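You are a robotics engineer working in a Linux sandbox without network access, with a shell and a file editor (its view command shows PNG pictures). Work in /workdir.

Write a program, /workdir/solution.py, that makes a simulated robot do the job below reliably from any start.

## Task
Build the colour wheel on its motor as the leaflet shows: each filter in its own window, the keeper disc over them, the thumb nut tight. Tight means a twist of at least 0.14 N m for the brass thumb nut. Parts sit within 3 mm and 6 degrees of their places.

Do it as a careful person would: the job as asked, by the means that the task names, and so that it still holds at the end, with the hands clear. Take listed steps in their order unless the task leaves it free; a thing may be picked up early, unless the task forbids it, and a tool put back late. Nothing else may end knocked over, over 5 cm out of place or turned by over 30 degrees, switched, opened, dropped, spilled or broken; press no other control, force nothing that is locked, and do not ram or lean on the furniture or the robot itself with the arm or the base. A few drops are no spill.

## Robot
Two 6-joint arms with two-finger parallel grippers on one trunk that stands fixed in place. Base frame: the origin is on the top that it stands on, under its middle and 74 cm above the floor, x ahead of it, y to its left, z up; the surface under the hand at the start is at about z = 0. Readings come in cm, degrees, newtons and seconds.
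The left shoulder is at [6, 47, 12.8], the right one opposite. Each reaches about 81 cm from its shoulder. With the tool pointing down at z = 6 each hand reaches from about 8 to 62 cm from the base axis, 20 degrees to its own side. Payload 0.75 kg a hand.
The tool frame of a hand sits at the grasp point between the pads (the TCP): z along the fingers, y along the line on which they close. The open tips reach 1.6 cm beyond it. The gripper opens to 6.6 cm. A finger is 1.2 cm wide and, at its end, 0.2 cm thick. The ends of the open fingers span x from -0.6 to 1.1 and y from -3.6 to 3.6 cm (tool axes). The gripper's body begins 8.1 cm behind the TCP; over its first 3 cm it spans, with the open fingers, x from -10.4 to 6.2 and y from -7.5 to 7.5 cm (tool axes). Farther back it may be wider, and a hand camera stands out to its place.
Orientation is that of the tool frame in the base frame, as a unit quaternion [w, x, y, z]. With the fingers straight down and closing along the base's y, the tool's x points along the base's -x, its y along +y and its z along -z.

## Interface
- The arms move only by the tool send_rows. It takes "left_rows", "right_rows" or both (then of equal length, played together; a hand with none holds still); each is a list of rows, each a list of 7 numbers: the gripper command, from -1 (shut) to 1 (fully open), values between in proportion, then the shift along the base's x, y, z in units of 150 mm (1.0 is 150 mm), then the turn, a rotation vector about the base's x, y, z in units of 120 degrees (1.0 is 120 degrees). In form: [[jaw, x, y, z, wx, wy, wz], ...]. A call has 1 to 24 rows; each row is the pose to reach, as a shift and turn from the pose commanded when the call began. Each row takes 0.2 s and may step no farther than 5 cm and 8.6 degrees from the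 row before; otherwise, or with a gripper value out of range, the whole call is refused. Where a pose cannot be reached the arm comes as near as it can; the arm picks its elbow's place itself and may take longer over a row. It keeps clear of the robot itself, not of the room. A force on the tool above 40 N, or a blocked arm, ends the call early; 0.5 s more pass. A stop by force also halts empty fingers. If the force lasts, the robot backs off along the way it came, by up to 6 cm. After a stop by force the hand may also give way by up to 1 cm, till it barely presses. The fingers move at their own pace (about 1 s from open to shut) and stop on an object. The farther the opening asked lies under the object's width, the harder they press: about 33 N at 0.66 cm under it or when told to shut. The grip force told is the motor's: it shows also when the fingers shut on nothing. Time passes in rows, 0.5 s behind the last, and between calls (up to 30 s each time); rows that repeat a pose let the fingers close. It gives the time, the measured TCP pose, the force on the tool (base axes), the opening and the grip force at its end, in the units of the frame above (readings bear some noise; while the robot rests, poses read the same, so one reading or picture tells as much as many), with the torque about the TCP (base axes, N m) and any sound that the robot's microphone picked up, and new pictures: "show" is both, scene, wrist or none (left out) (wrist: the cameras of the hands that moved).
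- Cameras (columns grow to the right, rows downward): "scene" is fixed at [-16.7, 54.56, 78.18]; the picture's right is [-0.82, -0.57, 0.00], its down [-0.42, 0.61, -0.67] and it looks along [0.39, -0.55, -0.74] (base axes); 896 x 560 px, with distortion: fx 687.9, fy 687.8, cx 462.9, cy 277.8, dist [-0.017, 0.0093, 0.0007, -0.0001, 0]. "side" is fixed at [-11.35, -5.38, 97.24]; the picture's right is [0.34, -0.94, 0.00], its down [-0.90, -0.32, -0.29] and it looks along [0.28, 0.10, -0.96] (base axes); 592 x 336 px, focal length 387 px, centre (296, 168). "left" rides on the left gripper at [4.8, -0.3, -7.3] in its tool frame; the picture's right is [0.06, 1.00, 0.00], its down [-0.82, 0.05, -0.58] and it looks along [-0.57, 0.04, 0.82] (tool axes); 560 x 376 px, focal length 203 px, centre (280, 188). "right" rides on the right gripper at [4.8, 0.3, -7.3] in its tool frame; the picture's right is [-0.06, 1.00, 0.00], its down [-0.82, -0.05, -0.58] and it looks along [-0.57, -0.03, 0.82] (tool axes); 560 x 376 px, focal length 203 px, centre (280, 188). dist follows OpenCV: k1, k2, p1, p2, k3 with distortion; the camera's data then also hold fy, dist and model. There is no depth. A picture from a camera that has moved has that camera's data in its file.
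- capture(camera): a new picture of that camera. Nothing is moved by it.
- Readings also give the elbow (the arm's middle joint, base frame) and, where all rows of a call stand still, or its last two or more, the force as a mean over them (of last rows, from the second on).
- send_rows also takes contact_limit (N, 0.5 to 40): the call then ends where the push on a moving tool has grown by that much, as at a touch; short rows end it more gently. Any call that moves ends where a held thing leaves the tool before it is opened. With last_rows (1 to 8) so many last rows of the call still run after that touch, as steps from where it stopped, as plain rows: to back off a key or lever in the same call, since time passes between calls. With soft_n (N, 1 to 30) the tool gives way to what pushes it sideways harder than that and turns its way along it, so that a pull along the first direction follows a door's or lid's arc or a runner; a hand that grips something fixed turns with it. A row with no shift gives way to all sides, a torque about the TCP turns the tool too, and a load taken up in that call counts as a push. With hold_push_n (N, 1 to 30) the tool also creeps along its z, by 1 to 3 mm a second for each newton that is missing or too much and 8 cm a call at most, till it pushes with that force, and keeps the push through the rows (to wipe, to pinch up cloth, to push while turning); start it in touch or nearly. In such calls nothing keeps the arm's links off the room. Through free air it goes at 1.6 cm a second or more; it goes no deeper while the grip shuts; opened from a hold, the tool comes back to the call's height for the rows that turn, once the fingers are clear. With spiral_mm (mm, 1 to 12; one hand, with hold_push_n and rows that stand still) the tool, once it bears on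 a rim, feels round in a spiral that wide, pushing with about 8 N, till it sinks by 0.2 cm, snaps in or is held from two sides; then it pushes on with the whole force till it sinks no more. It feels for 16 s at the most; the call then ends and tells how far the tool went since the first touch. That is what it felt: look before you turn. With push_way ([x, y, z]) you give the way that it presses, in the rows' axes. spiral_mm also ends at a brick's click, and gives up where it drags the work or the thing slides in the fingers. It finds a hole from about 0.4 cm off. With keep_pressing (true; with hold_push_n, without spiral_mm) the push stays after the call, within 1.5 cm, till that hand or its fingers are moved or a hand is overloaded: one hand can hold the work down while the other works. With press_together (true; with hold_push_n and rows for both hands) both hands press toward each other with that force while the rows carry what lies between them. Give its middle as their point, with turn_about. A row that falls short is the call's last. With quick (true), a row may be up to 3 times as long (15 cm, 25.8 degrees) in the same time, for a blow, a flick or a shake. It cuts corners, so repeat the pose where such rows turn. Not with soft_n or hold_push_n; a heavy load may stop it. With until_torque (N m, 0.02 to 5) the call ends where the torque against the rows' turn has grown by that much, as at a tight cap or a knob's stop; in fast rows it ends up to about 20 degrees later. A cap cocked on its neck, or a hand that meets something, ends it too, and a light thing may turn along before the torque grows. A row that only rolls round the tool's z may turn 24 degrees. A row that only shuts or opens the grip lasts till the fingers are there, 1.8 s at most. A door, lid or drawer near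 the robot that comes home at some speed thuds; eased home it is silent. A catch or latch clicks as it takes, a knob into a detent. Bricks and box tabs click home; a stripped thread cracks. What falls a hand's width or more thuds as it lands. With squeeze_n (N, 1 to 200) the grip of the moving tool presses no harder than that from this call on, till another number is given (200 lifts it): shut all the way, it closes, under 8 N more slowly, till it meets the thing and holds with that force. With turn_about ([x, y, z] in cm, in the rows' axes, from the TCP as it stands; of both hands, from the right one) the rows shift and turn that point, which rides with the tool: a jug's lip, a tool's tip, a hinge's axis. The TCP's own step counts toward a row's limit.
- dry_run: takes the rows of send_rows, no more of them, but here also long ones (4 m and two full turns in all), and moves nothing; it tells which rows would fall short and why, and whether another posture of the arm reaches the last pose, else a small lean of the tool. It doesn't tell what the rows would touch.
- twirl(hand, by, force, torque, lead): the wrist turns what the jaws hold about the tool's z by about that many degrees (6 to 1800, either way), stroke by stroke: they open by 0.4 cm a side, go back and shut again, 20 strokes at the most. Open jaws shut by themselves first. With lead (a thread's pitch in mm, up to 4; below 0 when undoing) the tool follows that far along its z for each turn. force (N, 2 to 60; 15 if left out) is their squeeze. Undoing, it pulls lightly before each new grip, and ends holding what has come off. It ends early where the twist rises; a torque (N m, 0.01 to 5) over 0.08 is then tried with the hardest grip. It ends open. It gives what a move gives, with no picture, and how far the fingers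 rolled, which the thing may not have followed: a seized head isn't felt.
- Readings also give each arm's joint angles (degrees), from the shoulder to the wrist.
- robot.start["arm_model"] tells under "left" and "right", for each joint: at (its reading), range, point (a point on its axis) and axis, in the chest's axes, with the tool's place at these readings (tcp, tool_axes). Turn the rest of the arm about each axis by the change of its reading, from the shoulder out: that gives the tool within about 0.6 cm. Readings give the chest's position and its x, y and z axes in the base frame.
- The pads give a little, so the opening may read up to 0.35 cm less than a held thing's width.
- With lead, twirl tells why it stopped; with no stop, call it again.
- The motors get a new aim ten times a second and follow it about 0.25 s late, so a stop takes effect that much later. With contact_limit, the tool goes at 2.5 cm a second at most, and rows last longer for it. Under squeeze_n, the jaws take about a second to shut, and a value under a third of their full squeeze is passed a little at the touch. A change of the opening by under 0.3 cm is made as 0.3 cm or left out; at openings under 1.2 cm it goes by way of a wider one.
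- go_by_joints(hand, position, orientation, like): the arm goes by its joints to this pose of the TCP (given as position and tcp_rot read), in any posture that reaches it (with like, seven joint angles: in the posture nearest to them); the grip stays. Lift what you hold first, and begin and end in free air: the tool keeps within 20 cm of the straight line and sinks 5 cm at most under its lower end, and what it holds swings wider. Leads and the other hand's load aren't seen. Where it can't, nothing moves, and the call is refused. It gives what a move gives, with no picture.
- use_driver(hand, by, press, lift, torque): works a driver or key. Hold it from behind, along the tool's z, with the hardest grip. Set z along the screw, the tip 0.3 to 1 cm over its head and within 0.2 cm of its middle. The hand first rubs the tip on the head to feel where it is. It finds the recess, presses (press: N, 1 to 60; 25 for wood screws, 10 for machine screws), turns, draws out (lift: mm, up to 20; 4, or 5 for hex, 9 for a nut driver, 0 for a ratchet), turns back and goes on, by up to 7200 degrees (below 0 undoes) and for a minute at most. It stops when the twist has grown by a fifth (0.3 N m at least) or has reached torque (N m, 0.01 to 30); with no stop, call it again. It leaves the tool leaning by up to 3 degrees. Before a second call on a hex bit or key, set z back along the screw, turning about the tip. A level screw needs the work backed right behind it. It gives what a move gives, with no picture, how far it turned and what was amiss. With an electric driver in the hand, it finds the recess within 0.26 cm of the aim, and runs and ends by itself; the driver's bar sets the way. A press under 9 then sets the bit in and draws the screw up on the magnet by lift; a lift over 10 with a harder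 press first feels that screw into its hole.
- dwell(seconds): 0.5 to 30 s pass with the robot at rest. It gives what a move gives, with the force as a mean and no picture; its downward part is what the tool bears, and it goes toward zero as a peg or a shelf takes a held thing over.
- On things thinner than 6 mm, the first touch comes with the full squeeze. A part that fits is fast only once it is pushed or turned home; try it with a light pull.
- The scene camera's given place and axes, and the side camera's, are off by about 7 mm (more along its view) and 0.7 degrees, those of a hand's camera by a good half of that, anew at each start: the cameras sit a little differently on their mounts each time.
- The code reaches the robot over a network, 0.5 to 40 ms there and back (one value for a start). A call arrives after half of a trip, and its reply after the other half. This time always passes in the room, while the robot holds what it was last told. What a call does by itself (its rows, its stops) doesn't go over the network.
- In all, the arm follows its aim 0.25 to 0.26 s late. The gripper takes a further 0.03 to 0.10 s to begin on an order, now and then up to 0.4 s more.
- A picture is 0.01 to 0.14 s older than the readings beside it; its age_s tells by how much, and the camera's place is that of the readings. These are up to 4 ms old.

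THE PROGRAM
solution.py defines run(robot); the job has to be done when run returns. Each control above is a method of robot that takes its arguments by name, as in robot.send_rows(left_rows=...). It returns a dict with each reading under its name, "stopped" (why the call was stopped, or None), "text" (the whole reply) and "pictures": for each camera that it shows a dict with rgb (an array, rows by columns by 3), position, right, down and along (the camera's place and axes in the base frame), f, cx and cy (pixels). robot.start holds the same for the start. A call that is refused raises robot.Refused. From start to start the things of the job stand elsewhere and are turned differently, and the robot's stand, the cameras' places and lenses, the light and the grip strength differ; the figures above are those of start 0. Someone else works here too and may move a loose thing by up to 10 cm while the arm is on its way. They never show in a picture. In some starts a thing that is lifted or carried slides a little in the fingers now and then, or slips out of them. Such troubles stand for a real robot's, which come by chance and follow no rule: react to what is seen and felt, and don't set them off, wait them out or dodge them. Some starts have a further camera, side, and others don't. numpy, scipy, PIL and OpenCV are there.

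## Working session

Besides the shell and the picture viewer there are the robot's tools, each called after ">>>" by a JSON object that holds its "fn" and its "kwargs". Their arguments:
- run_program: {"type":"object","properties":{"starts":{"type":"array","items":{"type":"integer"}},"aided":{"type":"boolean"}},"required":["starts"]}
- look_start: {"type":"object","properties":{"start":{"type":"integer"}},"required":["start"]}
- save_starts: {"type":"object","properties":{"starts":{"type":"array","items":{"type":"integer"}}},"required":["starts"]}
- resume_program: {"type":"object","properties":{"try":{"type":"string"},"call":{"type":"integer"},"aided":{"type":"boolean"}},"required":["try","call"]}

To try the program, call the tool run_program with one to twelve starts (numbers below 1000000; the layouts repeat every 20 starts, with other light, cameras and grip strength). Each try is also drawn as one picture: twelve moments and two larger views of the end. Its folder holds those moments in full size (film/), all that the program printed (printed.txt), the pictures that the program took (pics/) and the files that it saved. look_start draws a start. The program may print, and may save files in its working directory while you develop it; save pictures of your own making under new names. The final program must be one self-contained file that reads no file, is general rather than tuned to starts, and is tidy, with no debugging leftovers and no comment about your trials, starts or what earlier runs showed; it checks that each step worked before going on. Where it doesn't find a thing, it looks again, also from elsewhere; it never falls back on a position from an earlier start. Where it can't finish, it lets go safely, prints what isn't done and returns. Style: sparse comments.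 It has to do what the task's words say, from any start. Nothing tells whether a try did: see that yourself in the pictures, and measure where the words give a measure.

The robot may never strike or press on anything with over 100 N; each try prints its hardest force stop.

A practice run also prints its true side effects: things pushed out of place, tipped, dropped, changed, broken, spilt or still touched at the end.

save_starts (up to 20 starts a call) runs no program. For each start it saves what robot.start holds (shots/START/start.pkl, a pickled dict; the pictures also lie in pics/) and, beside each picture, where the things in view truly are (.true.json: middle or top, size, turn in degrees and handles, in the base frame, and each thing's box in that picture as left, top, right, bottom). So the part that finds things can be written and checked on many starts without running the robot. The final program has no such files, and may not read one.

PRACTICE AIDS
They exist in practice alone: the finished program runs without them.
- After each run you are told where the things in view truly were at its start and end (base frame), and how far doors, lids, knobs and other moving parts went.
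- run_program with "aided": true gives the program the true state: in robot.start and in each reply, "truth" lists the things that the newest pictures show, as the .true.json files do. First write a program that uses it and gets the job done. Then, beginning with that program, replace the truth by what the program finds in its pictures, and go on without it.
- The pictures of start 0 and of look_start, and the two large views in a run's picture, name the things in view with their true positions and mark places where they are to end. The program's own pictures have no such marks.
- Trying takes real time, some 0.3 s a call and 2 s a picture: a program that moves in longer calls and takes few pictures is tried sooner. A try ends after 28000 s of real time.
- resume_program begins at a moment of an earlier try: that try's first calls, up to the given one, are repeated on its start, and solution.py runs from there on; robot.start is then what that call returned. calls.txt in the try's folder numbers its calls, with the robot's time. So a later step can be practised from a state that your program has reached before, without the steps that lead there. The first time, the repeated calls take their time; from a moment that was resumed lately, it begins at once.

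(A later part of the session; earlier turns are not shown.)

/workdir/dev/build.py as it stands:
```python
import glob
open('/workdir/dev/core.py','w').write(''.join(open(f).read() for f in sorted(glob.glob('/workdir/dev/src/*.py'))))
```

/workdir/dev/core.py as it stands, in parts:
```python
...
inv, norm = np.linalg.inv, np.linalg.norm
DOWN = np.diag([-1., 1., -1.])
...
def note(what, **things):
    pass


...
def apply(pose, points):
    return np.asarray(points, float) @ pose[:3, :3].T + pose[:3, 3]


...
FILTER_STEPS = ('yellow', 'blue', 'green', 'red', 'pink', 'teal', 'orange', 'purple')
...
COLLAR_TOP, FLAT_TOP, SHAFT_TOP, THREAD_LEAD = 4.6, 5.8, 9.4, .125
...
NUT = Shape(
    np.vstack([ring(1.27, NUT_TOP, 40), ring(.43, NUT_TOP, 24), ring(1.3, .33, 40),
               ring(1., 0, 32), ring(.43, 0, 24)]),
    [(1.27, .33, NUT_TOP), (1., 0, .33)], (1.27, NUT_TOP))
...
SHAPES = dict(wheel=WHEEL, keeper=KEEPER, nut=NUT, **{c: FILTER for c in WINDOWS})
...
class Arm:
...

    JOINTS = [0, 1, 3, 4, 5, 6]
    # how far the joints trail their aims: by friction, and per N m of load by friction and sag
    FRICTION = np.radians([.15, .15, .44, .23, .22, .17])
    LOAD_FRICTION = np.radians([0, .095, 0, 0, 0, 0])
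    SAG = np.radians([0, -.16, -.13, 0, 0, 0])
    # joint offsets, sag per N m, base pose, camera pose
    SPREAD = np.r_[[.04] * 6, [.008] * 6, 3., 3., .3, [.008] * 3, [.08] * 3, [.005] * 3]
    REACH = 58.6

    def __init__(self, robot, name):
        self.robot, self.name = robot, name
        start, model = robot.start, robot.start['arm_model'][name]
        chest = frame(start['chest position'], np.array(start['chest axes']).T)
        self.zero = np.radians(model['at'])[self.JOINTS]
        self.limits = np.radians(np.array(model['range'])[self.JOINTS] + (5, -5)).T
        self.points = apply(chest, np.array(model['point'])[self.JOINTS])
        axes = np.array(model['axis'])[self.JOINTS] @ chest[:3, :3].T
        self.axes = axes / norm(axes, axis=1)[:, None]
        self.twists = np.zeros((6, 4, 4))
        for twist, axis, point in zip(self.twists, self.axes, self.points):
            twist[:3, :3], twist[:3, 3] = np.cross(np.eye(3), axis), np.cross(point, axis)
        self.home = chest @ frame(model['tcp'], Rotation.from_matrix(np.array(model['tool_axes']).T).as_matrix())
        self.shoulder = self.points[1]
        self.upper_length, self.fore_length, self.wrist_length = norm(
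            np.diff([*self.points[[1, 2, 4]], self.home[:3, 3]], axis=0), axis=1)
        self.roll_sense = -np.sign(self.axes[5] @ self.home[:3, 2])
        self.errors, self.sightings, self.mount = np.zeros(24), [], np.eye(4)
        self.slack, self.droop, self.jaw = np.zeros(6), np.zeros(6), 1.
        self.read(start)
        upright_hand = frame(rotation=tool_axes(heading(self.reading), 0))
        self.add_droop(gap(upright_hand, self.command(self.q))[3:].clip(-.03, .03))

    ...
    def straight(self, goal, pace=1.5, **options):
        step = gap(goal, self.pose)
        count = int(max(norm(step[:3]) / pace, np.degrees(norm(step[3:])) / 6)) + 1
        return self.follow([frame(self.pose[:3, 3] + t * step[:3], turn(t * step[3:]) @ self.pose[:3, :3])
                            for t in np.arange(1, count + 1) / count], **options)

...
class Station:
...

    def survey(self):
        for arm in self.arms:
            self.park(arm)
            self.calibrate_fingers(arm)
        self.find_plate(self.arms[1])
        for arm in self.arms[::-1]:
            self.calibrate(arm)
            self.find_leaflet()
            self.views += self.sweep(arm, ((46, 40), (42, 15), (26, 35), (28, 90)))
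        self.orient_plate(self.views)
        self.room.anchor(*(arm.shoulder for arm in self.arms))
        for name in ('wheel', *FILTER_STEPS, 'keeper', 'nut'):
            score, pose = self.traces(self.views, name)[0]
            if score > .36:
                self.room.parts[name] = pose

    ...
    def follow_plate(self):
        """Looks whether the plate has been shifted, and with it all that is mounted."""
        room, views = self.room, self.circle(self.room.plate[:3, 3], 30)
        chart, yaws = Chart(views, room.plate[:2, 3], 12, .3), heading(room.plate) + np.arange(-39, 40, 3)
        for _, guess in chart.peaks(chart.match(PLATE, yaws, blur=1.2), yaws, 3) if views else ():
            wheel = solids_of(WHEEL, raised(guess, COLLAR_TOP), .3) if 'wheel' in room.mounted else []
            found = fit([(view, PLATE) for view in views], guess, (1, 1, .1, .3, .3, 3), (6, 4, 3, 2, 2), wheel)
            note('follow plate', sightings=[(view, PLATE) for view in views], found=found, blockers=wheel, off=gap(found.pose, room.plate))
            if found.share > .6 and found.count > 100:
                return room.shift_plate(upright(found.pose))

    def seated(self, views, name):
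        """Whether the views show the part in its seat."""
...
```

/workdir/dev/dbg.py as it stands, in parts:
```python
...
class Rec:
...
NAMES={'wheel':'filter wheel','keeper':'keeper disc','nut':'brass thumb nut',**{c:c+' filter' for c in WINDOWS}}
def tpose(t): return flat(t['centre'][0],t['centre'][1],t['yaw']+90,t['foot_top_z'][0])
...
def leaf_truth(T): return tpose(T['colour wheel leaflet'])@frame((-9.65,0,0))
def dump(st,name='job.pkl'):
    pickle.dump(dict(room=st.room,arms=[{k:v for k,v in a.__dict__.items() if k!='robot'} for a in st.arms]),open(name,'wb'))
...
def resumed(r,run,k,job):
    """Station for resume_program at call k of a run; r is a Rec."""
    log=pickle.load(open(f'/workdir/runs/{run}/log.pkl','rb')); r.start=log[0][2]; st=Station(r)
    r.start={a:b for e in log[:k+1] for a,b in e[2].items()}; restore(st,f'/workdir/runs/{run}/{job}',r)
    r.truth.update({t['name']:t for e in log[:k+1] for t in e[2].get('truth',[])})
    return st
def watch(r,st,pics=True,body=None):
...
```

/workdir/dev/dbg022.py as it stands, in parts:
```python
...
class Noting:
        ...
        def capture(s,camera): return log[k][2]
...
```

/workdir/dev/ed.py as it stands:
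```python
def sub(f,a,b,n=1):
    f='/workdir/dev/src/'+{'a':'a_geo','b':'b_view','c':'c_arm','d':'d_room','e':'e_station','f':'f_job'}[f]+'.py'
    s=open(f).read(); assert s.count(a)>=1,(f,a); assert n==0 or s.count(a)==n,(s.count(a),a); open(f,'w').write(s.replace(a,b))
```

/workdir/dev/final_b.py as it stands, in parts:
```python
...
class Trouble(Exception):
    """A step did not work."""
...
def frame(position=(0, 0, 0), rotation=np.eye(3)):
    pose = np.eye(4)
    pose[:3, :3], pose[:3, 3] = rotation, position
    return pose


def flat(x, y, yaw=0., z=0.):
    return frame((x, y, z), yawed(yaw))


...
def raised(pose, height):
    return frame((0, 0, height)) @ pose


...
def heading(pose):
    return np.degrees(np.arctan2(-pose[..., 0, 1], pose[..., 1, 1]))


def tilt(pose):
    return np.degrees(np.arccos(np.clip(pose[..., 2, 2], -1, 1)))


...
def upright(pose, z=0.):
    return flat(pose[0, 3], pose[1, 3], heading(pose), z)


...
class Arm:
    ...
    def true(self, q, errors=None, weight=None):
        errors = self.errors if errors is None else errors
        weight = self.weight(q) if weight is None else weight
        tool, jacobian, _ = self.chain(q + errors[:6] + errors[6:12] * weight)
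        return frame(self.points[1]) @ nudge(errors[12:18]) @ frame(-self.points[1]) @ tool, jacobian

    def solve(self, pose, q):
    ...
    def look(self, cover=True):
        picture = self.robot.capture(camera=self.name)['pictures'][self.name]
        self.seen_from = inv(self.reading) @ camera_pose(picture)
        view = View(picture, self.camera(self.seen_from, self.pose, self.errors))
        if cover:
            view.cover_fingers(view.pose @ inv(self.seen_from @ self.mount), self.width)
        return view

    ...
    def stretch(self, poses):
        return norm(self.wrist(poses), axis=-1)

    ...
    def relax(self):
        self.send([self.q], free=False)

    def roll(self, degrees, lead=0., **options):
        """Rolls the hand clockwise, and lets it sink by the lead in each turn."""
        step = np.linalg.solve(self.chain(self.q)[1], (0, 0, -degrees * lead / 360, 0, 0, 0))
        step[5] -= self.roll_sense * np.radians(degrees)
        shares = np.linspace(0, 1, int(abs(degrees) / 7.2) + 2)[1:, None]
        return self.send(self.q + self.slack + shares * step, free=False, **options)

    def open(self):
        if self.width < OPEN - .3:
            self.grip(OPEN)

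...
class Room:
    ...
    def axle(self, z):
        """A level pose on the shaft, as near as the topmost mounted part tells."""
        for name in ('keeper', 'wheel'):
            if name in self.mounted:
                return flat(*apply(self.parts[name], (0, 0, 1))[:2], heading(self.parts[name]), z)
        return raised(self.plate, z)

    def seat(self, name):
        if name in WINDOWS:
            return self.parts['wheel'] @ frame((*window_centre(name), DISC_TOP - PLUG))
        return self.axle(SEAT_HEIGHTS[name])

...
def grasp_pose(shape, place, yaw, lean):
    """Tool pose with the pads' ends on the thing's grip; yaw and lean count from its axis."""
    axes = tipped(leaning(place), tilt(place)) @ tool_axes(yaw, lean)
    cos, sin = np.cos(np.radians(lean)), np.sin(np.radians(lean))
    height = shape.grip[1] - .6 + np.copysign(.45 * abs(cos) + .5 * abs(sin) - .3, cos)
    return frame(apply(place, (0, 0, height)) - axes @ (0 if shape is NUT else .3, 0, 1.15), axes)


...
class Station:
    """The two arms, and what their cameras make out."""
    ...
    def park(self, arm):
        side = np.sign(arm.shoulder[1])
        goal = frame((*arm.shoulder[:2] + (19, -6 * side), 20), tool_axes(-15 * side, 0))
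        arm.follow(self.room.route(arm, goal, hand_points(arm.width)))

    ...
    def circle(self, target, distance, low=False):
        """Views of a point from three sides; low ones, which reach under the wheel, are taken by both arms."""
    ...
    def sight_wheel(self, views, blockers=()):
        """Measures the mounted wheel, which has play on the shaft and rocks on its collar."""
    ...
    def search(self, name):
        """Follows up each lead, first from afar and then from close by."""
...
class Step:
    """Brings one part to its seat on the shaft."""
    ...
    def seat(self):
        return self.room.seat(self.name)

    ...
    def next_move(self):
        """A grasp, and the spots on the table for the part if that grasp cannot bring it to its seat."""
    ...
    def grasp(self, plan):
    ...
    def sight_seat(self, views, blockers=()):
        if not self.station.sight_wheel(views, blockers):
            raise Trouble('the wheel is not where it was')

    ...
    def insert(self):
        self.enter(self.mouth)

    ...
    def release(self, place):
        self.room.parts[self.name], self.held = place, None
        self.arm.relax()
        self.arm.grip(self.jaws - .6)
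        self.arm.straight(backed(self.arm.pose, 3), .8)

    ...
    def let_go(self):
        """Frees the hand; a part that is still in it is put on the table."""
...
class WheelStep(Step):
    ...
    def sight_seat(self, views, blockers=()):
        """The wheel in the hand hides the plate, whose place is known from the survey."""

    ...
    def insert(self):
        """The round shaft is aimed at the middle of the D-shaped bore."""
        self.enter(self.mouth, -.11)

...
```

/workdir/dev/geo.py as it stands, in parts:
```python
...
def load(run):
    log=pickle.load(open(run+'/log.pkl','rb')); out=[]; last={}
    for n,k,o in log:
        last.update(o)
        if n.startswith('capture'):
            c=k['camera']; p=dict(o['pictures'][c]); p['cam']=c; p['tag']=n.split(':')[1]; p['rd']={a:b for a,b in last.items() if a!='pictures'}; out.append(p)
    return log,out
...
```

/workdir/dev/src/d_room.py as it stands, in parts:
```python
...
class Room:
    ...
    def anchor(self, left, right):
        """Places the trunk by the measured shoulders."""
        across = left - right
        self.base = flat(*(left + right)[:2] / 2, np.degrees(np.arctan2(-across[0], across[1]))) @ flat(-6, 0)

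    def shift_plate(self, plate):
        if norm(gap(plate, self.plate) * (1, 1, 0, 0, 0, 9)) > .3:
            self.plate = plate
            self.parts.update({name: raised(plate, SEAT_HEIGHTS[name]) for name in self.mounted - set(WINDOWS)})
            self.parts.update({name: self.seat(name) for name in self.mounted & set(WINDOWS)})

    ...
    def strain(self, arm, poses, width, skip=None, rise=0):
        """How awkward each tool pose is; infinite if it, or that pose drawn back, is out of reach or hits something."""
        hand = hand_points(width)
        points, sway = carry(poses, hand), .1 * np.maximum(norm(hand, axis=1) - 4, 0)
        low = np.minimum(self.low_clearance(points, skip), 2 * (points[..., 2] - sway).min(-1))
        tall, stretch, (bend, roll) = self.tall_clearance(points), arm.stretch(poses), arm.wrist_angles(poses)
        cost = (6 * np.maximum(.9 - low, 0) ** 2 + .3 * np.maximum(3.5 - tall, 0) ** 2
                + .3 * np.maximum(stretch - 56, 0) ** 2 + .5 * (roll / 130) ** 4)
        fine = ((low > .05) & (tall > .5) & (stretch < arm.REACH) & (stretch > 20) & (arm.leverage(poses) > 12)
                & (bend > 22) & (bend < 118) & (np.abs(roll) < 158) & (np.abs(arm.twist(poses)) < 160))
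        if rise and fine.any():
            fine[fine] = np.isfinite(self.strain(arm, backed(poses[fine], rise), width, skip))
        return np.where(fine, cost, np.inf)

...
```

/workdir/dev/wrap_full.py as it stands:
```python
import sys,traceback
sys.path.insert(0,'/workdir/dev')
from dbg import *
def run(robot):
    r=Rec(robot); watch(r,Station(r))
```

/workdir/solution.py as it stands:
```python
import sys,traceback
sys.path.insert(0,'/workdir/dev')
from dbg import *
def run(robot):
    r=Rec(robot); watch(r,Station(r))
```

View /workdir/dev/a.png

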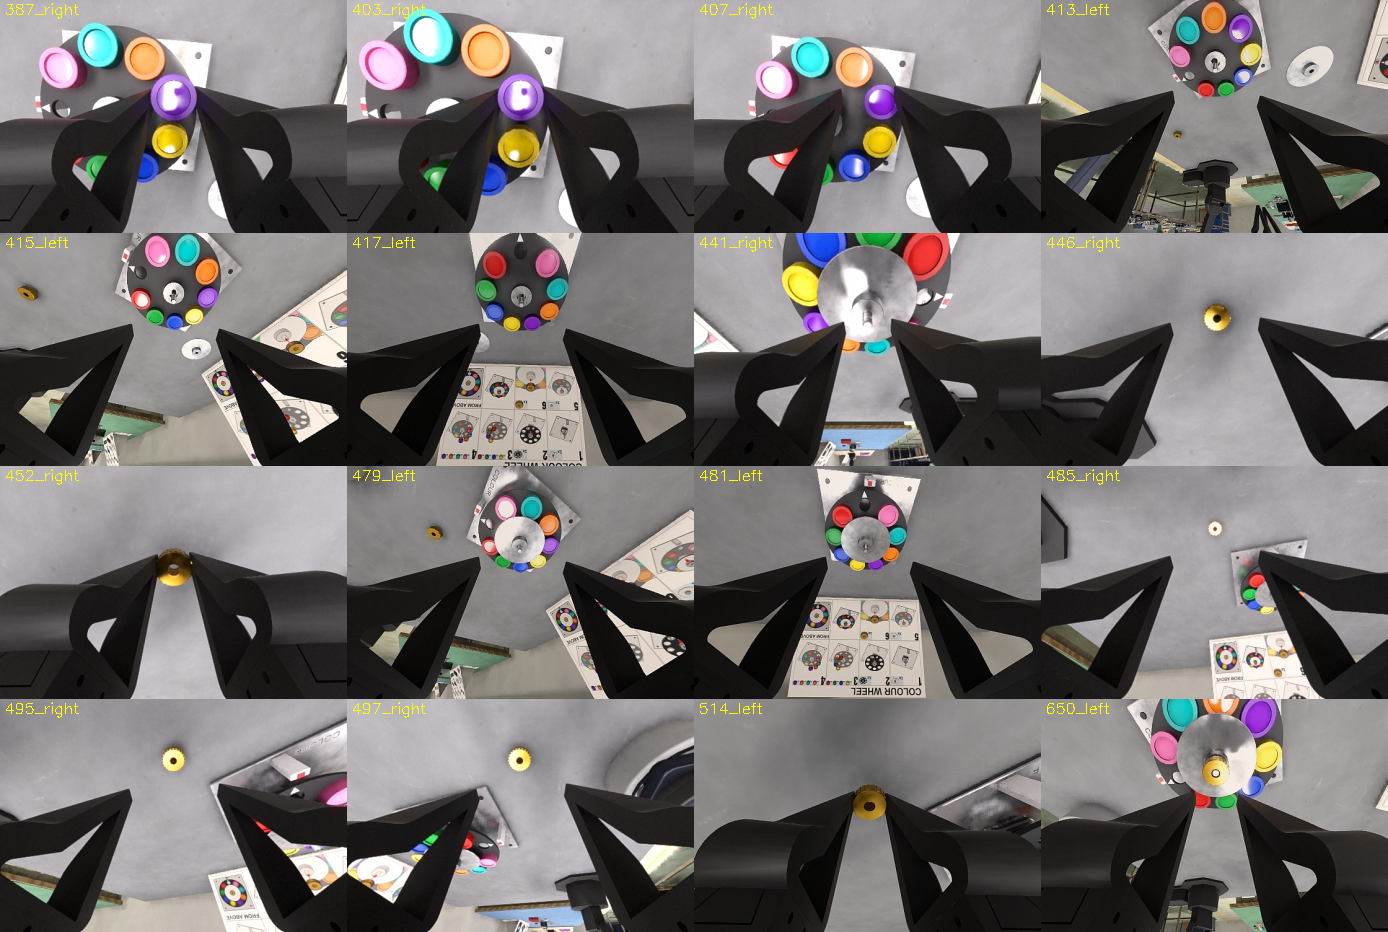

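```bash
cd /workdir/dev; cat > /tmp/e.py <<'EOF'
import sys; sys.path.insert(0,'/workdir/dev')
from ed import sub
sub('d','''    def sits(self, name, pose):''','''    def skew(self):
        """How far the wheel is turned from the middle of its play on the shaft."""
        return heading(inv(self.plate) @ self.parts['wheel'])

    def sits(self, name, pose):''')
sub('f','''        off = heading(inv(self.room.parts['wheel']) @ self.room.plate)
''','''        off = -self.room.skew()
''')
sub('f','''class NutStep(Step):''','''class TruingStep(Step):
    """Turns the loaded wheel by its hub till its mark faces the index post."""

    def locate(self, radius):
        self.sight_seat([self.arm.look()])

    def advance(self):
        plan = self.plan(self.room.parts['wheel'])
        if plan.arm is None:
            raise Trouble('the hub is out of reach')
        self.grasp(plan)
        self.arm.relax()
        self.arm.roll(self.room.skew())
        self.release(self.carried)
        self.locate(0)

    def perform(self, lost=False):
        for within in (1.5, 2, 2.5, 3):
            note('skew', skew=self.room.skew())
            if abs(self.room.skew()) < within:
                return
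            try:
                self.advance()
            except Trouble as trouble:
                print(f'{self.name}: {trouble}')
                self.let_go()
        if abs(self.room.skew()) > 5:
            print('The wheel stays turned against the end of its play.')


class NutStep(Step):''')
sub('f','''    yield Step(station, 'keeper'), False
''','''    yield TruingStep(station, 'wheel'), False
    yield Step(station, 'keeper'), False
''')
EOF
python /tmp/e.py; python build.py; for r in ../runs/040_*; do grep -h "sight wheel" $r/notes.txt | python -c "
import sys,re
print([round(float(m[1])-float(m[2]),1) for l in sys.stdin for m in [re.search(r'yaw (\S+) tilt.*TRUE.*yaw (\S+)',l)] if m][-16:])"; ls $r/job*.pkl | xargs -n1 basename | tr '\n' ' '; grep -h "plan purple\|plan keeper" $r/notes.txt; done; cat inject.py
```

```text
[-0.1, 0.6, -0.3, -0.1, 0.8, 0.7, 0.4, 0.3, 0.5, 0.3, 0.1, 0.0, 0.0, 0.1, 0.3, 0.2]
job.pkl job101.pkl job119.pkl job139.pkl job162.pkl job187.pkl job207.pkl job225.pkl job252.pkl job283.pkl job288.pkl job310.pkl job330.pkl job68.pkl [252] plan purple: cost=2.26 yaw=60.0 lean=0.0 arm=right spots=0.0
[283] plan keeper: cost=0.84 yaw=315.0 lean=0.0 arm=left spots=0.0
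[310] plan keeper: cost=1.52 yaw=307.5 lean=6.0 arm=left spots=0.0
[0.2, 1.0, 0.9, 0.2, 0.8, 0.6, 0.5, 0.3, 0.2, 0.1, 0.1, 0.5, 0.3, 0.4, 0.5, 0.5]
job.pkl job110.pkl job134.pkl job155.pkl job179.pkl job199.pkl job225.pkl job248.pkl job276.pkl job315.pkl job354.pkl job374.pkl job71.pkl [315] plan purple: cost=3.54 yaw=75.0 lean=12.0 arm=right spots=0.0
[354] plan keeper: cost=0.73 yaw=277.5 lean=0.0 arm=left spots=0.0
[-0.8, -0.8, -0.7, 0.0, 0.0, -0.8, -0.2, -0.3, -0.7, -0.4, -0.4, -0.7, -1.1, -1.0, -0.8, -1.0]
job.pkl job106.pkl job133.pkl job157.pkl job182.pkl job201.pkl job232.pkl job264.pkl job289.pkl job324.pkl job347.pkl job364.pkl job69.pkl [289] plan purple: cost=5.19 yaw=67.5 lean=-24.0 arm=right spots=0.0
[324] plan keeper: cost=2.48 yaw=45.0 lean=12.0 arm=right spots=0.0
"""practice harness: lets carried parts fall, and records what rummage/locate were given"""
import os,copy,random
from dbg import *
def slim(v):
    w=copy.copy(v); w.__dict__.pop('hsv',None); w.soft=None; return w
def record(r):
    run=os.path.basename(os.getcwd()); os.makedirs('rum',exist_ok=True)
    def wrap_r(old):
        def rummage(s,views,name,centre):
            k=len(r.log)-1
            pickle.dump(dict(kind='rummage',run=run,k=k,views=[slim(v) for v in views],name=name,centre=centre,room=s.room,true=tcentre(s.room,r.truth,name)),open(f'rum/r{k:04d}.pkl','wb'))
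            return old(s,views,name,centre)
        return rummage
    Station.rummage_small=wrap_r(Station.rummage_small); Station.rummage_disc=wrap_r(Station.rummage_disc)
def inject(r,st,names=None,late=.6,tumble=0):
    record(r); rng=random.Random(os.path.basename(os.getcwd())); todo=set(names or SHAPES); old=Step.bring
    inner=r._r.send_rows; flag={}
    class Proxy:
        def __init__(s,o): s.o=o
        def __getattr__(s,n): return getattr(s.o,n)
        def send_rows(s,**k):
            if flag.pop('open',None):
                for key in k:
                    if key.endswith('rows'):
                        for row in k[key][-4:]: row[0]=.4
            return s.o.send_rows(**k)
    r._r=Proxy(r._r)
    def bring(s,goal):
        if s.name not in todo: return old(s,goal)
        todo.remove(s.name); arm=s.arm
        for other in st.arms:
            if other is not arm and norm(other.pose[:2,3]-other.shoulder[:2])>24: st.park(other)
        poses=s.room.route(arm,goal,np.vstack([hand_points(arm.width),apply(s.held,hull_points(s.shape))]),s.name)
        u=rng.random(); n=len(poses)
        if u<tumble and s.name in HUES:
            arm.follow([frame(arm.pose[:3,3]+(0,0,3*t),arm.pose[:3,:3]@turn((0,-np.radians(t*(52-(180-tilt(arm.pose)))),0))) for t in np.linspace(.1,1,10)])
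            arm.grip(4.8); arm.straight(raised(arm.pose,5)); kind='tumble'
        else:
            d=np.array([norm((p@s.held)[:2,3]-s.room.plate[:2,3]) for p in poses])
            k=int(np.argmin(np.abs(d-rng.uniform(6,11)))) if u<tumble+late else rng.randrange(1,n)
            if k>8: arm.follow(poses[:k-6]); poses,k=poses[k-6:],6
            flag['open']=1; arm.follow(poses[:k+3]); kind='carry'
        arm.grip(0); print('DROP',s.name,kind,end='; '); raise Trouble('dropped')
    Step.bring=bring
```

```bash
cd /workdir; cat > dev/wrap_r.py <<'EOF'
import sys,traceback,os
sys.path.insert(0,'/workdir/dev')
from inject import *
RUN,K={'205':('040_start205',354),'206':('040_start206',324),'202':('040_start202',283)}[os.getcwd()[-3:]]
def run(robot):
    r=Rec(robot); st=resumed(r,RUN,K,f'job{K}.pkl'); room=st.room
    def say(w): r.capture(camera='scene'); print(w,'skew %.1f'%room.skew(),'true',r.truth['filter wheel']['yaw']+90,'calls',len(r.log),[r.truth[c+' filter']['centre'][2] for c in WINDOWS])
    def body():
        for a in (5,-9,3):
            t=TruingStep(st,'wheel'); t.grasp(t.plan(room.parts['wheel'])); t.arm.relax(); t.arm.roll(room.skew()-a); t.release(t.carried); t.locate(0); say('spoiled')
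            st.park(t.arm); st.sight_wheel(st.circle(room.axle(6)[:3,3],22)); say('seen')
            TruingStep(st,'wheel').perform(); say('trued')
    watch(r,st,body=body)
EOF
cp dev/wrap_r.py solution.py
```

```text
(no output)
```

>>> {"fn": "resume_program", "kwargs": {"try": "040_start205", "call": 354, "aided": true}}

```text
start 205: the program ran to its end; ended at 691 s after 120 calls; force stops 0; side effects: none; picture: runs/041_start205/film.png
truly, at the start (base frame, cm): filter wheel middle [27.8, 32.4, 1.0], turned 140.0 degrees; red filter middle [15.2, -33.6, 0.9], turned -45.0 degrees; green filter middle [23.4, -20.1, 0.9], turned 11.0 degrees; blue filter middle [31.3, -15.0, 0.9], turned 135.0 degrees; yellow filter middle [1.0, -21.6, 0.9], turned -121.0 degrees; purple filter middle [12.3, -22.9, 0.9], turned 101.0 degrees; orange filter middle [33.9, 17.8, 0.9], turned -126.0 degrees; teal filter middle [23.7, -15.0, 0.9], turned -87.0 degrees; pink filter middle [28.6, -25.2, 0.9], turned -173.0 degrees; keeper disc middle [36.8, 6.5, 0.7], turned 73.0 degrees; brass thumb nut middle [38.9, -18.8, 0.8], turned 6.0 degrees; colour wheel leaflet middle [54.0, 12.3, 13.3], turned -90.0 degrees; motor plate middle [21.0, 5.0, 4.7], turned -90.0 degrees
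truly, at the end (base frame, cm): filter wheel middle [21.0, 5.0, 5.6], turned -90.0 degrees; red filter middle [16.8, 1.4, 5.6], turned -133.0 degrees; green filter middle [20.1, -0.5, 5.6], turned 3.0 degrees; blue filter middle [23.9, 0.2, 5.6], turned 150.0 degrees; yellow filter middle [26.3, 3.1, 5.6], turned 164.0 degrees; purple filter middle [26.3, 6.9, 5.6], turned 117.0 degrees; orange filter middle [23.8, 9.8, 5.6], turned -119.0 degrees; teal filter middle [20.0, 10.5, 5.6], turned -84.0 degrees; pink filter middle [16.7, 8.5, 5.6], turned -110.0 degrees; keeper disc middle [36.8, 6.5, 0.7], turned 73.0 degrees; brass thumb nut middle [38.9, -18.8, 0.8], turned 6.0 degrees; motor plate middle [21.0, 5.0, 4.7], turned -90.0 degrees; colour wheel leaflet middle [54.0, 12.3, 13.3], turned -90.0 degrees
spoiled skew 4.8 true 5.0 calls 16 [5.6, 5.6, 5.6, 5.6, 5.6, 5.6, 5.6, 5.6]
seen skew 4.9 true 5.0 calls 27 [5.6, 5.6, 5.6, 5.6, 5.6, 5.6, 5.6, 5.6]
trued skew -0.2 true 0.0 calls 40 [5.6, 5.6, 5.6, 5.6, 5.6, 5.6, 5.6, 5.6]
spoiled skew -4.5 true -5.0 calls 55 [5.6, 5.6, 5.6, 5.6, 5.6, 5.6, 5.6, 5.6]
seen skew -4.5 true -5.0 calls 66 [5.6, 5.6, 5.6, 5.6, 5.6, 5.6, 5.6, 5.6]
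trued skew 1.3 true 1.0 calls 81 [5.6, 5.6, 5.6, 5.6, 5.6, 5.6, 5.6, 5.6]
spoiled skew 3.2 true 3.0 calls 96 [5.6, 5.6, 5.6, 5.6, 5.6, 5.6, 5.6, 5.6]
seen skew 3.2 true 3.0 calls 107 [5.6, 5.6, 5.6, 5.6, 5.6, 5.6, 5.6, 5.6]
trued skew 0.4 true 0.0 calls 121 [5.6, 5.6, 5.6, 5.6, 5.6, 5.6, 5.6, 5.6]
calls 121 cpu 5
```

```bash
cd /workdir/dev; cat > /tmp/e.py <<'EOF'
import sys; sys.path.insert(0,'/workdir/dev')
from ed import sub
sub('f','''    def locate(self, radius):
        self.sight_seat([self.arm.look()])

    def advance(self):
        plan = self.plan(self.room.parts['wheel'])
        if plan.arm is None:
            raise Trouble('the hub is out of reach')
        self.grasp(plan)
        self.arm.relax()
        self.arm.roll(self.room.skew())
        self.release(self.carried)
        self.locate(0)
''','''    def locate(self, radius):
        self.sight_seat([self.arm.look()])

    def advance(self):
        self.grasp(self.next_move()[0])
        self.arm.relax()
        self.arm.roll(self.room.skew())
        self.release(self.carried)
        self.sight_seat([self.arm.look()])
''')
sub('f','''                self.let_go()
        if abs(self.room.skew()) > 5:
            print('The wheel stays turned against the end of its play.')
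''','''                self.let_go()
''')
EOF
python /tmp/e.py; python build.py; cat > t49.py <<'EOF'
import glob,json,numpy as np,pickle
np.set_printoptions(precision=1,suppress=True,linewidth=170)
P={}
for s in range(20):
    T={}
    for f in glob.glob(f'/workdir/shots/{s}/**/*.true.json',recursive=True):
        d=json.load(open(f)); d=d if isinstance(d,list) else d.get('things',d)
        for t in d: T[t['name']]=t
    P[s]=T
pickle.dump(P,open('layouts.pkl','wb'))
for key in ('motor plate','filter wheel','keeper disc','brass thumb nut','colour wheel leaflet'):
    print(key,' '.join('(%.0f,%.0f)'%tuple(P[s][key]['centre'][:2]) for s in P if key in P[s]))
F=np.array([t['centre'][:2] for T in P.values() for n,t in T.items() if n.endswith(' filter')]); print(F.min(0),F.max(0))
d=np.minimum(np.hypot(F[:,0]-6,F[:,1]-47),np.hypot(F[:,0]-6,F[:,1]+47)); print(np.sort(d)[:6],np.sort(d)[-6:],np.sort(np.hypot(*F.T))[:6])
print(set(n for T in P.values() for n in T))
EOF
python t49.py
```

```text
motor plate (21,5) (31,-5) (26,0) (21,5) (21,5) (31,5) (26,0) (26,5) (31,5) (26,0) (31,5) (31,5) (31,5) (31,5) (31,10) (31,5) (16,5)
filter wheel (19,29) (22,18) (29,28) (3,28) (23,26) (28,32) (27,28) (14,28) (21,34) (22,36) (22,26) (25,35) (30,27) (20,24) (13,25) (24,38) (13,24) (8,23) (11,28) (8,26)
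keeper disc (37,26) (41,21) (43,9) (25,22) (40,13) (37,6) (47,-7) (40,25) (44,15) (40,28) (45,19) (50,17) (48,29) (37,28) (30,31) (44,27) (44,33) (24,17) (38,-9) (34,5)
brass thumb nut (36,-24) (27,-18) (22,-22) (16,-32) (47,-18) (39,-19) (7,-13) (24,-36) (26,-19) (30,-22) (41,6) (16,-10) (40,-21) (7,-6) (8,-14) (44,-4) (12,4) (29,-38) (41,-29) (38,-8)
colour wheel leaflet (56,-4) (67,-10) (63,-10) (58,9) (54,12) (66,5) (59,-4) (64,7) (67,3) (65,-2) (69,6) (65,-2) (68,-7) (66,-4) (65,6) (68,5) (57,10) (57,-18) (52,-0)
[ -0.3 -36.2] [52.3 24.8]
[16.3 16.3 17.5 19.2 19.2 19.6] [58.6 59.2 59.5 59.5 60.  62.9] [ 9.9 10.2 10.4 11.9 14.4 14.6]
{'colour wheel leaflet', 'green filter', 'motor plate', 'orange filter', 'red filter', 'yellow filter', 'purple filter', 'blue filter', 'teal filter', 'brass thumb nut', 'keeper disc', 'filter wheel', 'pink filter'}
```

```bash
cd /workdir/dev; cat > t50.py <<'EOF'
import sys; sys.path.insert(0,'/workdir/dev')
from dbg import *
import random
P=pickle.load(open('layouts.pkl','rb'))
class R: start=pickle.load(open('/workdir/shots/0/start.pkl','rb'))
rng=random.Random(int(sys.argv[1])); t0=time.time(); n=0; relays=0
while time.time()-t0<float(sys.argv[2]):
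    s=rng.choice([s for s in P if len(P[s])==13]); T=P[s]; st=Station(R()); room=st.room
    p0=np.array(T['motor plate']['centre'][:2]); p=np.array((rng.choice((16,21,26,31,36)),rng.choice((-10,-5,0,5,10))))
    if norm(p-p0)>12: continue
    M=frame((*(p-p0),0)); room.plate=M@tpose(T['motor plate']); room.plate[2,3]=0; room.leaflet=upright(M@leaf_truth(T))
    room.parts={k:upright(M@tpose(T[v])) for k,v in NAMES.items()}
    far=max(min(norm(q[:2,3]-a.shoulder[:2]) for a in st.arms) for q in room.parts.values()); near=min(norm(q[:2,3])-SHAPES[k].solids[0][0] for k,q in room.parts.items())
    sh=min(norm(q[:2,3]-a.shoulder[:2])-SHAPES[k].solids[0][0] for a in st.arms for k,q in room.parts.items())
    if far>66 or near<8 or sh<13: continue
    n+=1
    for name in ('wheel',*FILTER_STEPS,'keeper','nut'):
        step={'wheel':WheelStep,'keeper':Step,'nut':NutStep}.get(name,FilterStep)(st,name); src=room.parts[name][:2,3].copy()
        try:
            for hop in range(4):
                plan,spots=step.next_move()
                if not spots: break
                relays+=1
                place=room.parts[name]; step.arm=plan.arm; plan.arm.pose=grasp_pose(step.shape,place,plan.yaw,plan.lean); step.held=inv(plan.arm.pose)@place
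                cost,goal=min(map(step.resting,spots),key=lambda o:o[0])
                if not np.isfinite(cost): raise Trouble('no room')
                room.parts[name]=upright(goal@step.held)
            else: raise Trouble('endless relay')
            if plan.cost>14 or abs(plan.lean)>24: print('  hard',s,p,name,src,'cost %.1f'%plan.cost,plan.lean,flush=True)
        except Trouble as e: print('FAIL',s,p,name,src,e,flush=True)
        room.parts[name]=room.seat(name); room.mounted.add(name)
print(n,'layouts',relays,'relays')
EOF
(python t50.py 1 500 > /tmp/s1.txt 2>&1 &); python t50.py 2 500 > /tmp/s2.txt 2>&1; sleep 30; cat /tmp/s1.txt /tmp/s2.txt | cut -c1-120 | head -70
```

```text
FAIL 12 [36  0] nut [ 44.5 -25.8] endless relay
FAIL 12 [36  0] nut [ 44.5 -25.8] endless relay
FAIL 13 [36  0] nut [ 12.4 -10.7] endless relay
FAIL 14 [36  0] nut [ 13.2 -19.3] endless relay
FAIL 13 [36  0] nut [ 12.4 -10.7] endless relay
FAIL 13 [36  0] nut [ 12.4 -10.7] endless relay
FAIL 10 [36  0] nut [50.8  6.1] endless relay
58 layouts 60 relays
FAIL 16 [36  0] nut [17.1 -0.8] endless relay
FAIL 16 [36  0] nut [17.1 -0.8] endless relay
FAIL 16 [36  0] nut [17.1 -0.8] endless relay
FAIL 2 [36  0] nut [ 32.2 -22.5] endless relay
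69 layouts 52 relays
```

```bash
cd /workdir/dev; python - <<'EOF'
import sys; sys.path.insert(0,'/workdir/dev')
from dbg import *
class R: start=pickle.load(open('/workdir/shots/0/start.pkl','rb'))
st=Station(R()); a=st.arms[0]
print(a.upper_length,a.fore_length,a.wrist_length,a.shoulder,np.degrees(a.limits))
for p in ((31,0),(36,0),(36,5)):
    g=grasp_pose(NUT,flat(*p,0,8),0,0); print(p,a.stretch(np.array([g,raised(g,2.8)])),[np.degrees(a.solve(q,a.q)).round() for q in (g,raised(g,2.8))])
for f in ('040_start205','040_start206','040_start202','032_start130','032_start131'):
    d=pickle.load(open(f'/workdir/runs/{f}/job.pkl','rb')); print(f,[np.round(x['shoulder'],1) for x in d['arms']],d['room'].plate[:2,3])
EOF
```

```text
30.588355627591355 29.993587648029038 19.973209556803834 [ 6.   47.01 12.81] [[-170.  -99.    7. -170. -100. -170.]
 [ 170.   65.  173.  170.  121.  170.]]
(31, 0) [56.   56.93] [array([62., 39., 56.,  0., 85., 62.]), array([62., 38., 51.,  0., 91., 62.])]
(36, 0) [58.41 59.3 ] [array([57., 46., 42.,  0., 92., 57.]), array([57., 47., 35.,  0., 98., 57.])]
(36, 5) [54.46 55.42] [array([54., 34., 63.,  0., 82., 54.]), array([54., 34., 59.,  0., 87., 54.])]
040_start205 [array([ 6. , 47.7, 12.9]), array([  6.6, -46.6,  13. ])] [20.7   5.84]
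040_start206 [array([ 6.5, 49.4, 13. ]), array([  6.7, -45. ,  13. ])] [31.11  6.96]
040_start202 [array([ 7.6, 49.8, 12.9]), array([  6.4, -44.4,  12.8])] [26.75  2.15]
032_start130 [array([ 2.8, 46.4, 13.1]), array([  6.7, -46.9,  12.7])] [24.49  0.72]
032_start131 [array([ 4.3, 46.3, 13. ]), array([  8.5, -47.6,  12.8])] [30.73  5.73]
```

```bash
cd /workdir/dev; sed -i 's/arm\.REACH/arm.reach/g' src/d_room.py; cat > /tmp/e.py <<'EOF'
import sys; sys.path.insert(0,'/workdir/dev')
from ed import sub
sub('c','''    REACH = 58.6
''','')
sub('c','''        self.robot, self.name = robot, name
''','''        self.robot, self.name, self.reach = robot, name, 58.6
''')
sub('e','''    def survey(self):
''','''    def allow_reach(self):
        """The arms are stretched farther than usual only if the shaft needs it."""
        over_shaft = frame(apply(self.room.plate, (0, 0, SHAFT_TOP + 4.5)), DOWN)
        for arm in self.arms:
            arm.reach = np.clip(min(a.stretch(over_shaft) for a in self.arms), arm.reach, 60)

    def survey(self):
''')
sub('e','''        self.room.anchor(*(arm.shoulder for arm in self.arms))
''','''        self.room.anchor(*(arm.shoulder for arm in self.arms))
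        self.allow_reach()
''')
sub('e','''                return room.shift_plate(upright(found.pose))
''','''                room.shift_plate(upright(found.pose))
                return self.allow_reach()
''')
EOF
python /tmp/e.py; python build.py; grep -n "REACH" core.py; sed -i 's/    n+=1$/    n+=1; st.allow_reach()/; s/rng.choice((16,21,26,31,36))/rng.choice((36,36,16))/' t50.py; python t50.py 3 150; grep -h "plan nut" ../runs/040_start206/notes.txt
cat > wrap_r.py <<'EOF'
import sys,traceback,os
sys.path.insert(0,'/workdir/dev')
from inject import *
RUN,K='040_start206',347
def run(robot):
    r=Rec(robot); st=resumed(r,RUN,K,f'job{K}.pkl'); room=st.room
    def body():
        w=Step(st,'keeper'); keep=room.parts['keeper'].copy(); w.grasp(w.plan(keep)); arm=w.arm
        arm.straight(frame((5.3,-5.2,0))@arm.pose,.4,free=False); w.release(keep); st.park(arm)
        st.follow_plate(); print(room.plate[:2,3],[(a.reach,a.shoulder) for a in st.arms])
        NutStep(st,'nut').perform()
        for a in st.arms: st.park(a)
    watch(r,st,body=body)
EOF
cp wrap_r.py ../solution.py
```

```text
14 layouts 21 relays
[347] plan nut: cost=1.59 yaw=315.0 lean=-6.0 arm=right spots=1.0
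[364] plan nut: cost=0.59 yaw=345.0 lean=0.0 arm=left spots=0.0
```

>>> {"fn": "resume_program", "kwargs": {"try": "040_start206", "call": 347, "aided": true}}

```text
start 206: the program ran to its end; ended at 506 s after 9 calls; force stops 0; side effects: none; picture: runs/042_start206/film.png
truly, at the start (base frame, cm): filter wheel middle [26.8, 27.8, 1.0], turned -98.0 degrees; red filter middle [31.8, -15.8, 0.9], turned -162.0 degrees; green filter middle [52.3, -28.5, 0.9], turned -153.0 degrees; blue filter middle [44.4, -16.2, 0.9], turned -9.0 degrees; yellow filter middle [21.9, -7.3, 0.9], turned 33.0 degrees; purple filter middle [15.5, -25.6, 0.9], turned 121.0 degrees; orange filter middle [49.3, 8.8, 0.9], turned 154.0 degrees; teal filter middle [28.3, -8.1, 0.9], turned 34.0 degrees; pink filter middle [25.9, -23.7, 0.9], turned -100.0 degrees; keeper disc middle [47.2, -7.3, 0.7], turned -7.0 degrees; brass thumb nut middle [7.3, -13.3, 0.8], turned 103.0 degrees; motor plate middle [31.0, 5.0, 4.7], turned -90.0 degrees; colour wheel leaflet middle [65.9, 5.3, 13.3], turned -88.0 degrees
truly, at the end (base frame, cm): filter wheel middle [32.0, 3.7, 5.6], turned -99.0 degrees; red filter middle [27.2, 0.9, 5.6], turned -116.0 degrees; green filter middle [30.2, -1.6, 5.6], turned -137.0 degrees; blue filter middle [34.0, -1.5, 5.6], turned 30.0 degrees; yellow filter middle [36.9, 1.1, 5.6], turned 49.0 degrees; purple filter middle [37.5, 4.8, 5.6], turned -40.0 degrees; orange filter middle [35.5, 8.1, 5.6], turned 169.0 degrees; teal filter middle [31.9, 9.3, 5.6], turned 57.0 degrees; pink filter middle [28.3, 7.9, 5.6], turned -95.0 degrees; keeper disc middle [32.0, 3.7, 7.3], turned -84.0 degrees; brass thumb nut middle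 [7.3, -13.3, 0.8], turned 103.0 degrees; motor plate middle [32.0, 3.7, 4.7], turned -93.0 degrees; colour wheel leaflet middle [65.9, 5.3, 13.3], turned -88.0 degrees
   STOP 9 send_rows stopped in row 11 (left hand): the held thing left the tool; the commanded pose is now the measured one
TROUBLE stopped in row 11 (left hand): the held thing left the tool; the commanded pose is now the measured one
calls 10 cpu 1
```

```bash
cd /workdir/dev; cat > wrap_r.py <<'EOF'
import sys,traceback,os
sys.path.insert(0,'/workdir/dev')
from inject import *
RUN,K='040_start206',324
def run(robot):
    r=Rec(robot); st=resumed(r,RUN,K,f'job{K}.pkl'); room=st.room
    def body():
        want=room.plate[:3,3]+(5,-5,0)
        for _ in range(4):
            if norm(want-room.plate[:3,3])<.8: break
            w=TruingStep(st,'wheel'); w.grasp(w.plan(room.parts['wheel'])); arm=w.arm; keep=room.parts['wheel'].copy()
            try: arm.straight(frame(1.1*(want-room.plate[:3,3]))@arm.pose,.3,free=False)
            except Trouble: pass
            w.release(keep); st.follow_plate(); st.sight_wheel(st.circle(room.axle(6)[:3,3],22)); print(room.plate[:2,3],[(a.reach,a.shoulder) for a in st.arms])
        TruingStep(st,'wheel').perform(); Step(st,'keeper').perform(); NutStep(st,'nut').perform()
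        for a in st.arms: st.park(a)
    watch(r,st,body=body)
EOF
cp wrap_r.py ../solution.py
```

```text
(no output)
```

>>> {"fn": "resume_program", "kwargs": {"try": "040_start206", "call": 324, "aided": true}}

```text
start 206: the program ran to its end; ended at 935 s after 298 calls; force stops 0; side effects: none; picture: runs/043_start206/film.png
truly, at the start (base frame, cm): filter wheel middle [26.8, 27.8, 1.0], turned -98.0 degrees; red filter middle [31.8, -15.8, 0.9], turned -162.0 degrees; green filter middle [52.3, -28.5, 0.9], turned -153.0 degrees; blue filter middle [44.4, -16.2, 0.9], turned -9.0 degrees; yellow filter middle [21.9, -7.3, 0.9], turned 33.0 degrees; purple filter middle [15.5, -25.6, 0.9], turned 121.0 degrees; orange filter middle [49.3, 8.8, 0.9], turned 154.0 degrees; teal filter middle [28.3, -8.1, 0.9], turned 34.0 degrees; pink filter middle [25.9, -23.7, 0.9], turned -100.0 degrees; keeper disc middle [47.2, -7.3, 0.7], turned -7.0 degrees; brass thumb nut middle [7.3, -13.3, 0.8], turned 103.0 degrees; motor plate middle [31.0, 5.0, 4.7], turned -90.0 degrees; colour wheel leaflet middle [65.9, 5.3, 13.3], turned -88.0 degrees
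truly, at the end (base frame, cm): filter wheel middle [35.3, -0.1, 5.6], turned -93.0 degrees; red filter middle [30.8, -3.5, 5.6], turned -110.0 degrees; green filter middle [34.0, -5.6, 5.6], turned -133.0 degrees; blue filter middle [37.9, -5.1, 5.6], turned 31.0 degrees; yellow filter middle [40.5, -2.2, 5.6], turned 52.0 degrees; purple filter middle [40.6, 1.6, 5.6], turned -35.0 degrees; orange filter middle [38.3, 4.6, 5.6], turned 173.0 degrees; teal filter middle [34.5, 5.4, 5.6], turned 64.0 degrees; pink filter middle [31.2, 3.7, 5.6], turned -90.0 degrees; keeper disc middle [35.3, -0.1, 7.3], turned -63.0 degrees; brass thumb nut middle [35.3, -0.1, 8.7], turned 172.0 degrees
[35.15  1.51] [(np.float64(58.6), array([ 6.49, 49.39, 13.01])), (np.float64(58.6), array([  6.69, -45.02,  12.99]))]
[35.15  1.51] [(np.float64(58.6), array([ 6.49, 49.39, 13.01])), (np.float64(58.6), array([  6.69, -45.02,  12.99]))]
[35.15  1.51] [(np.float64(58.6), array([ 6.49, 49.39, 13.01])), (np.float64(58.6), array([  6.69, -45.02,  12.99]))]
[35.43  1.93] [(np.float64(58.87720440805405), array([ 6.49, 49.39, 13.01])), (np.float64(58.87720440805405), array([  6.69, -45.02,  12.99]))]
   STOP 282 send_rows stopped in row 6 (right hand): the torque grew by the amount asked; the commanded pose is now the measured one
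calls 299 cpu 11
```

```bash
cd /workdir; cp dev/wrap_full.py solution.py
```

```text
(no output)
```

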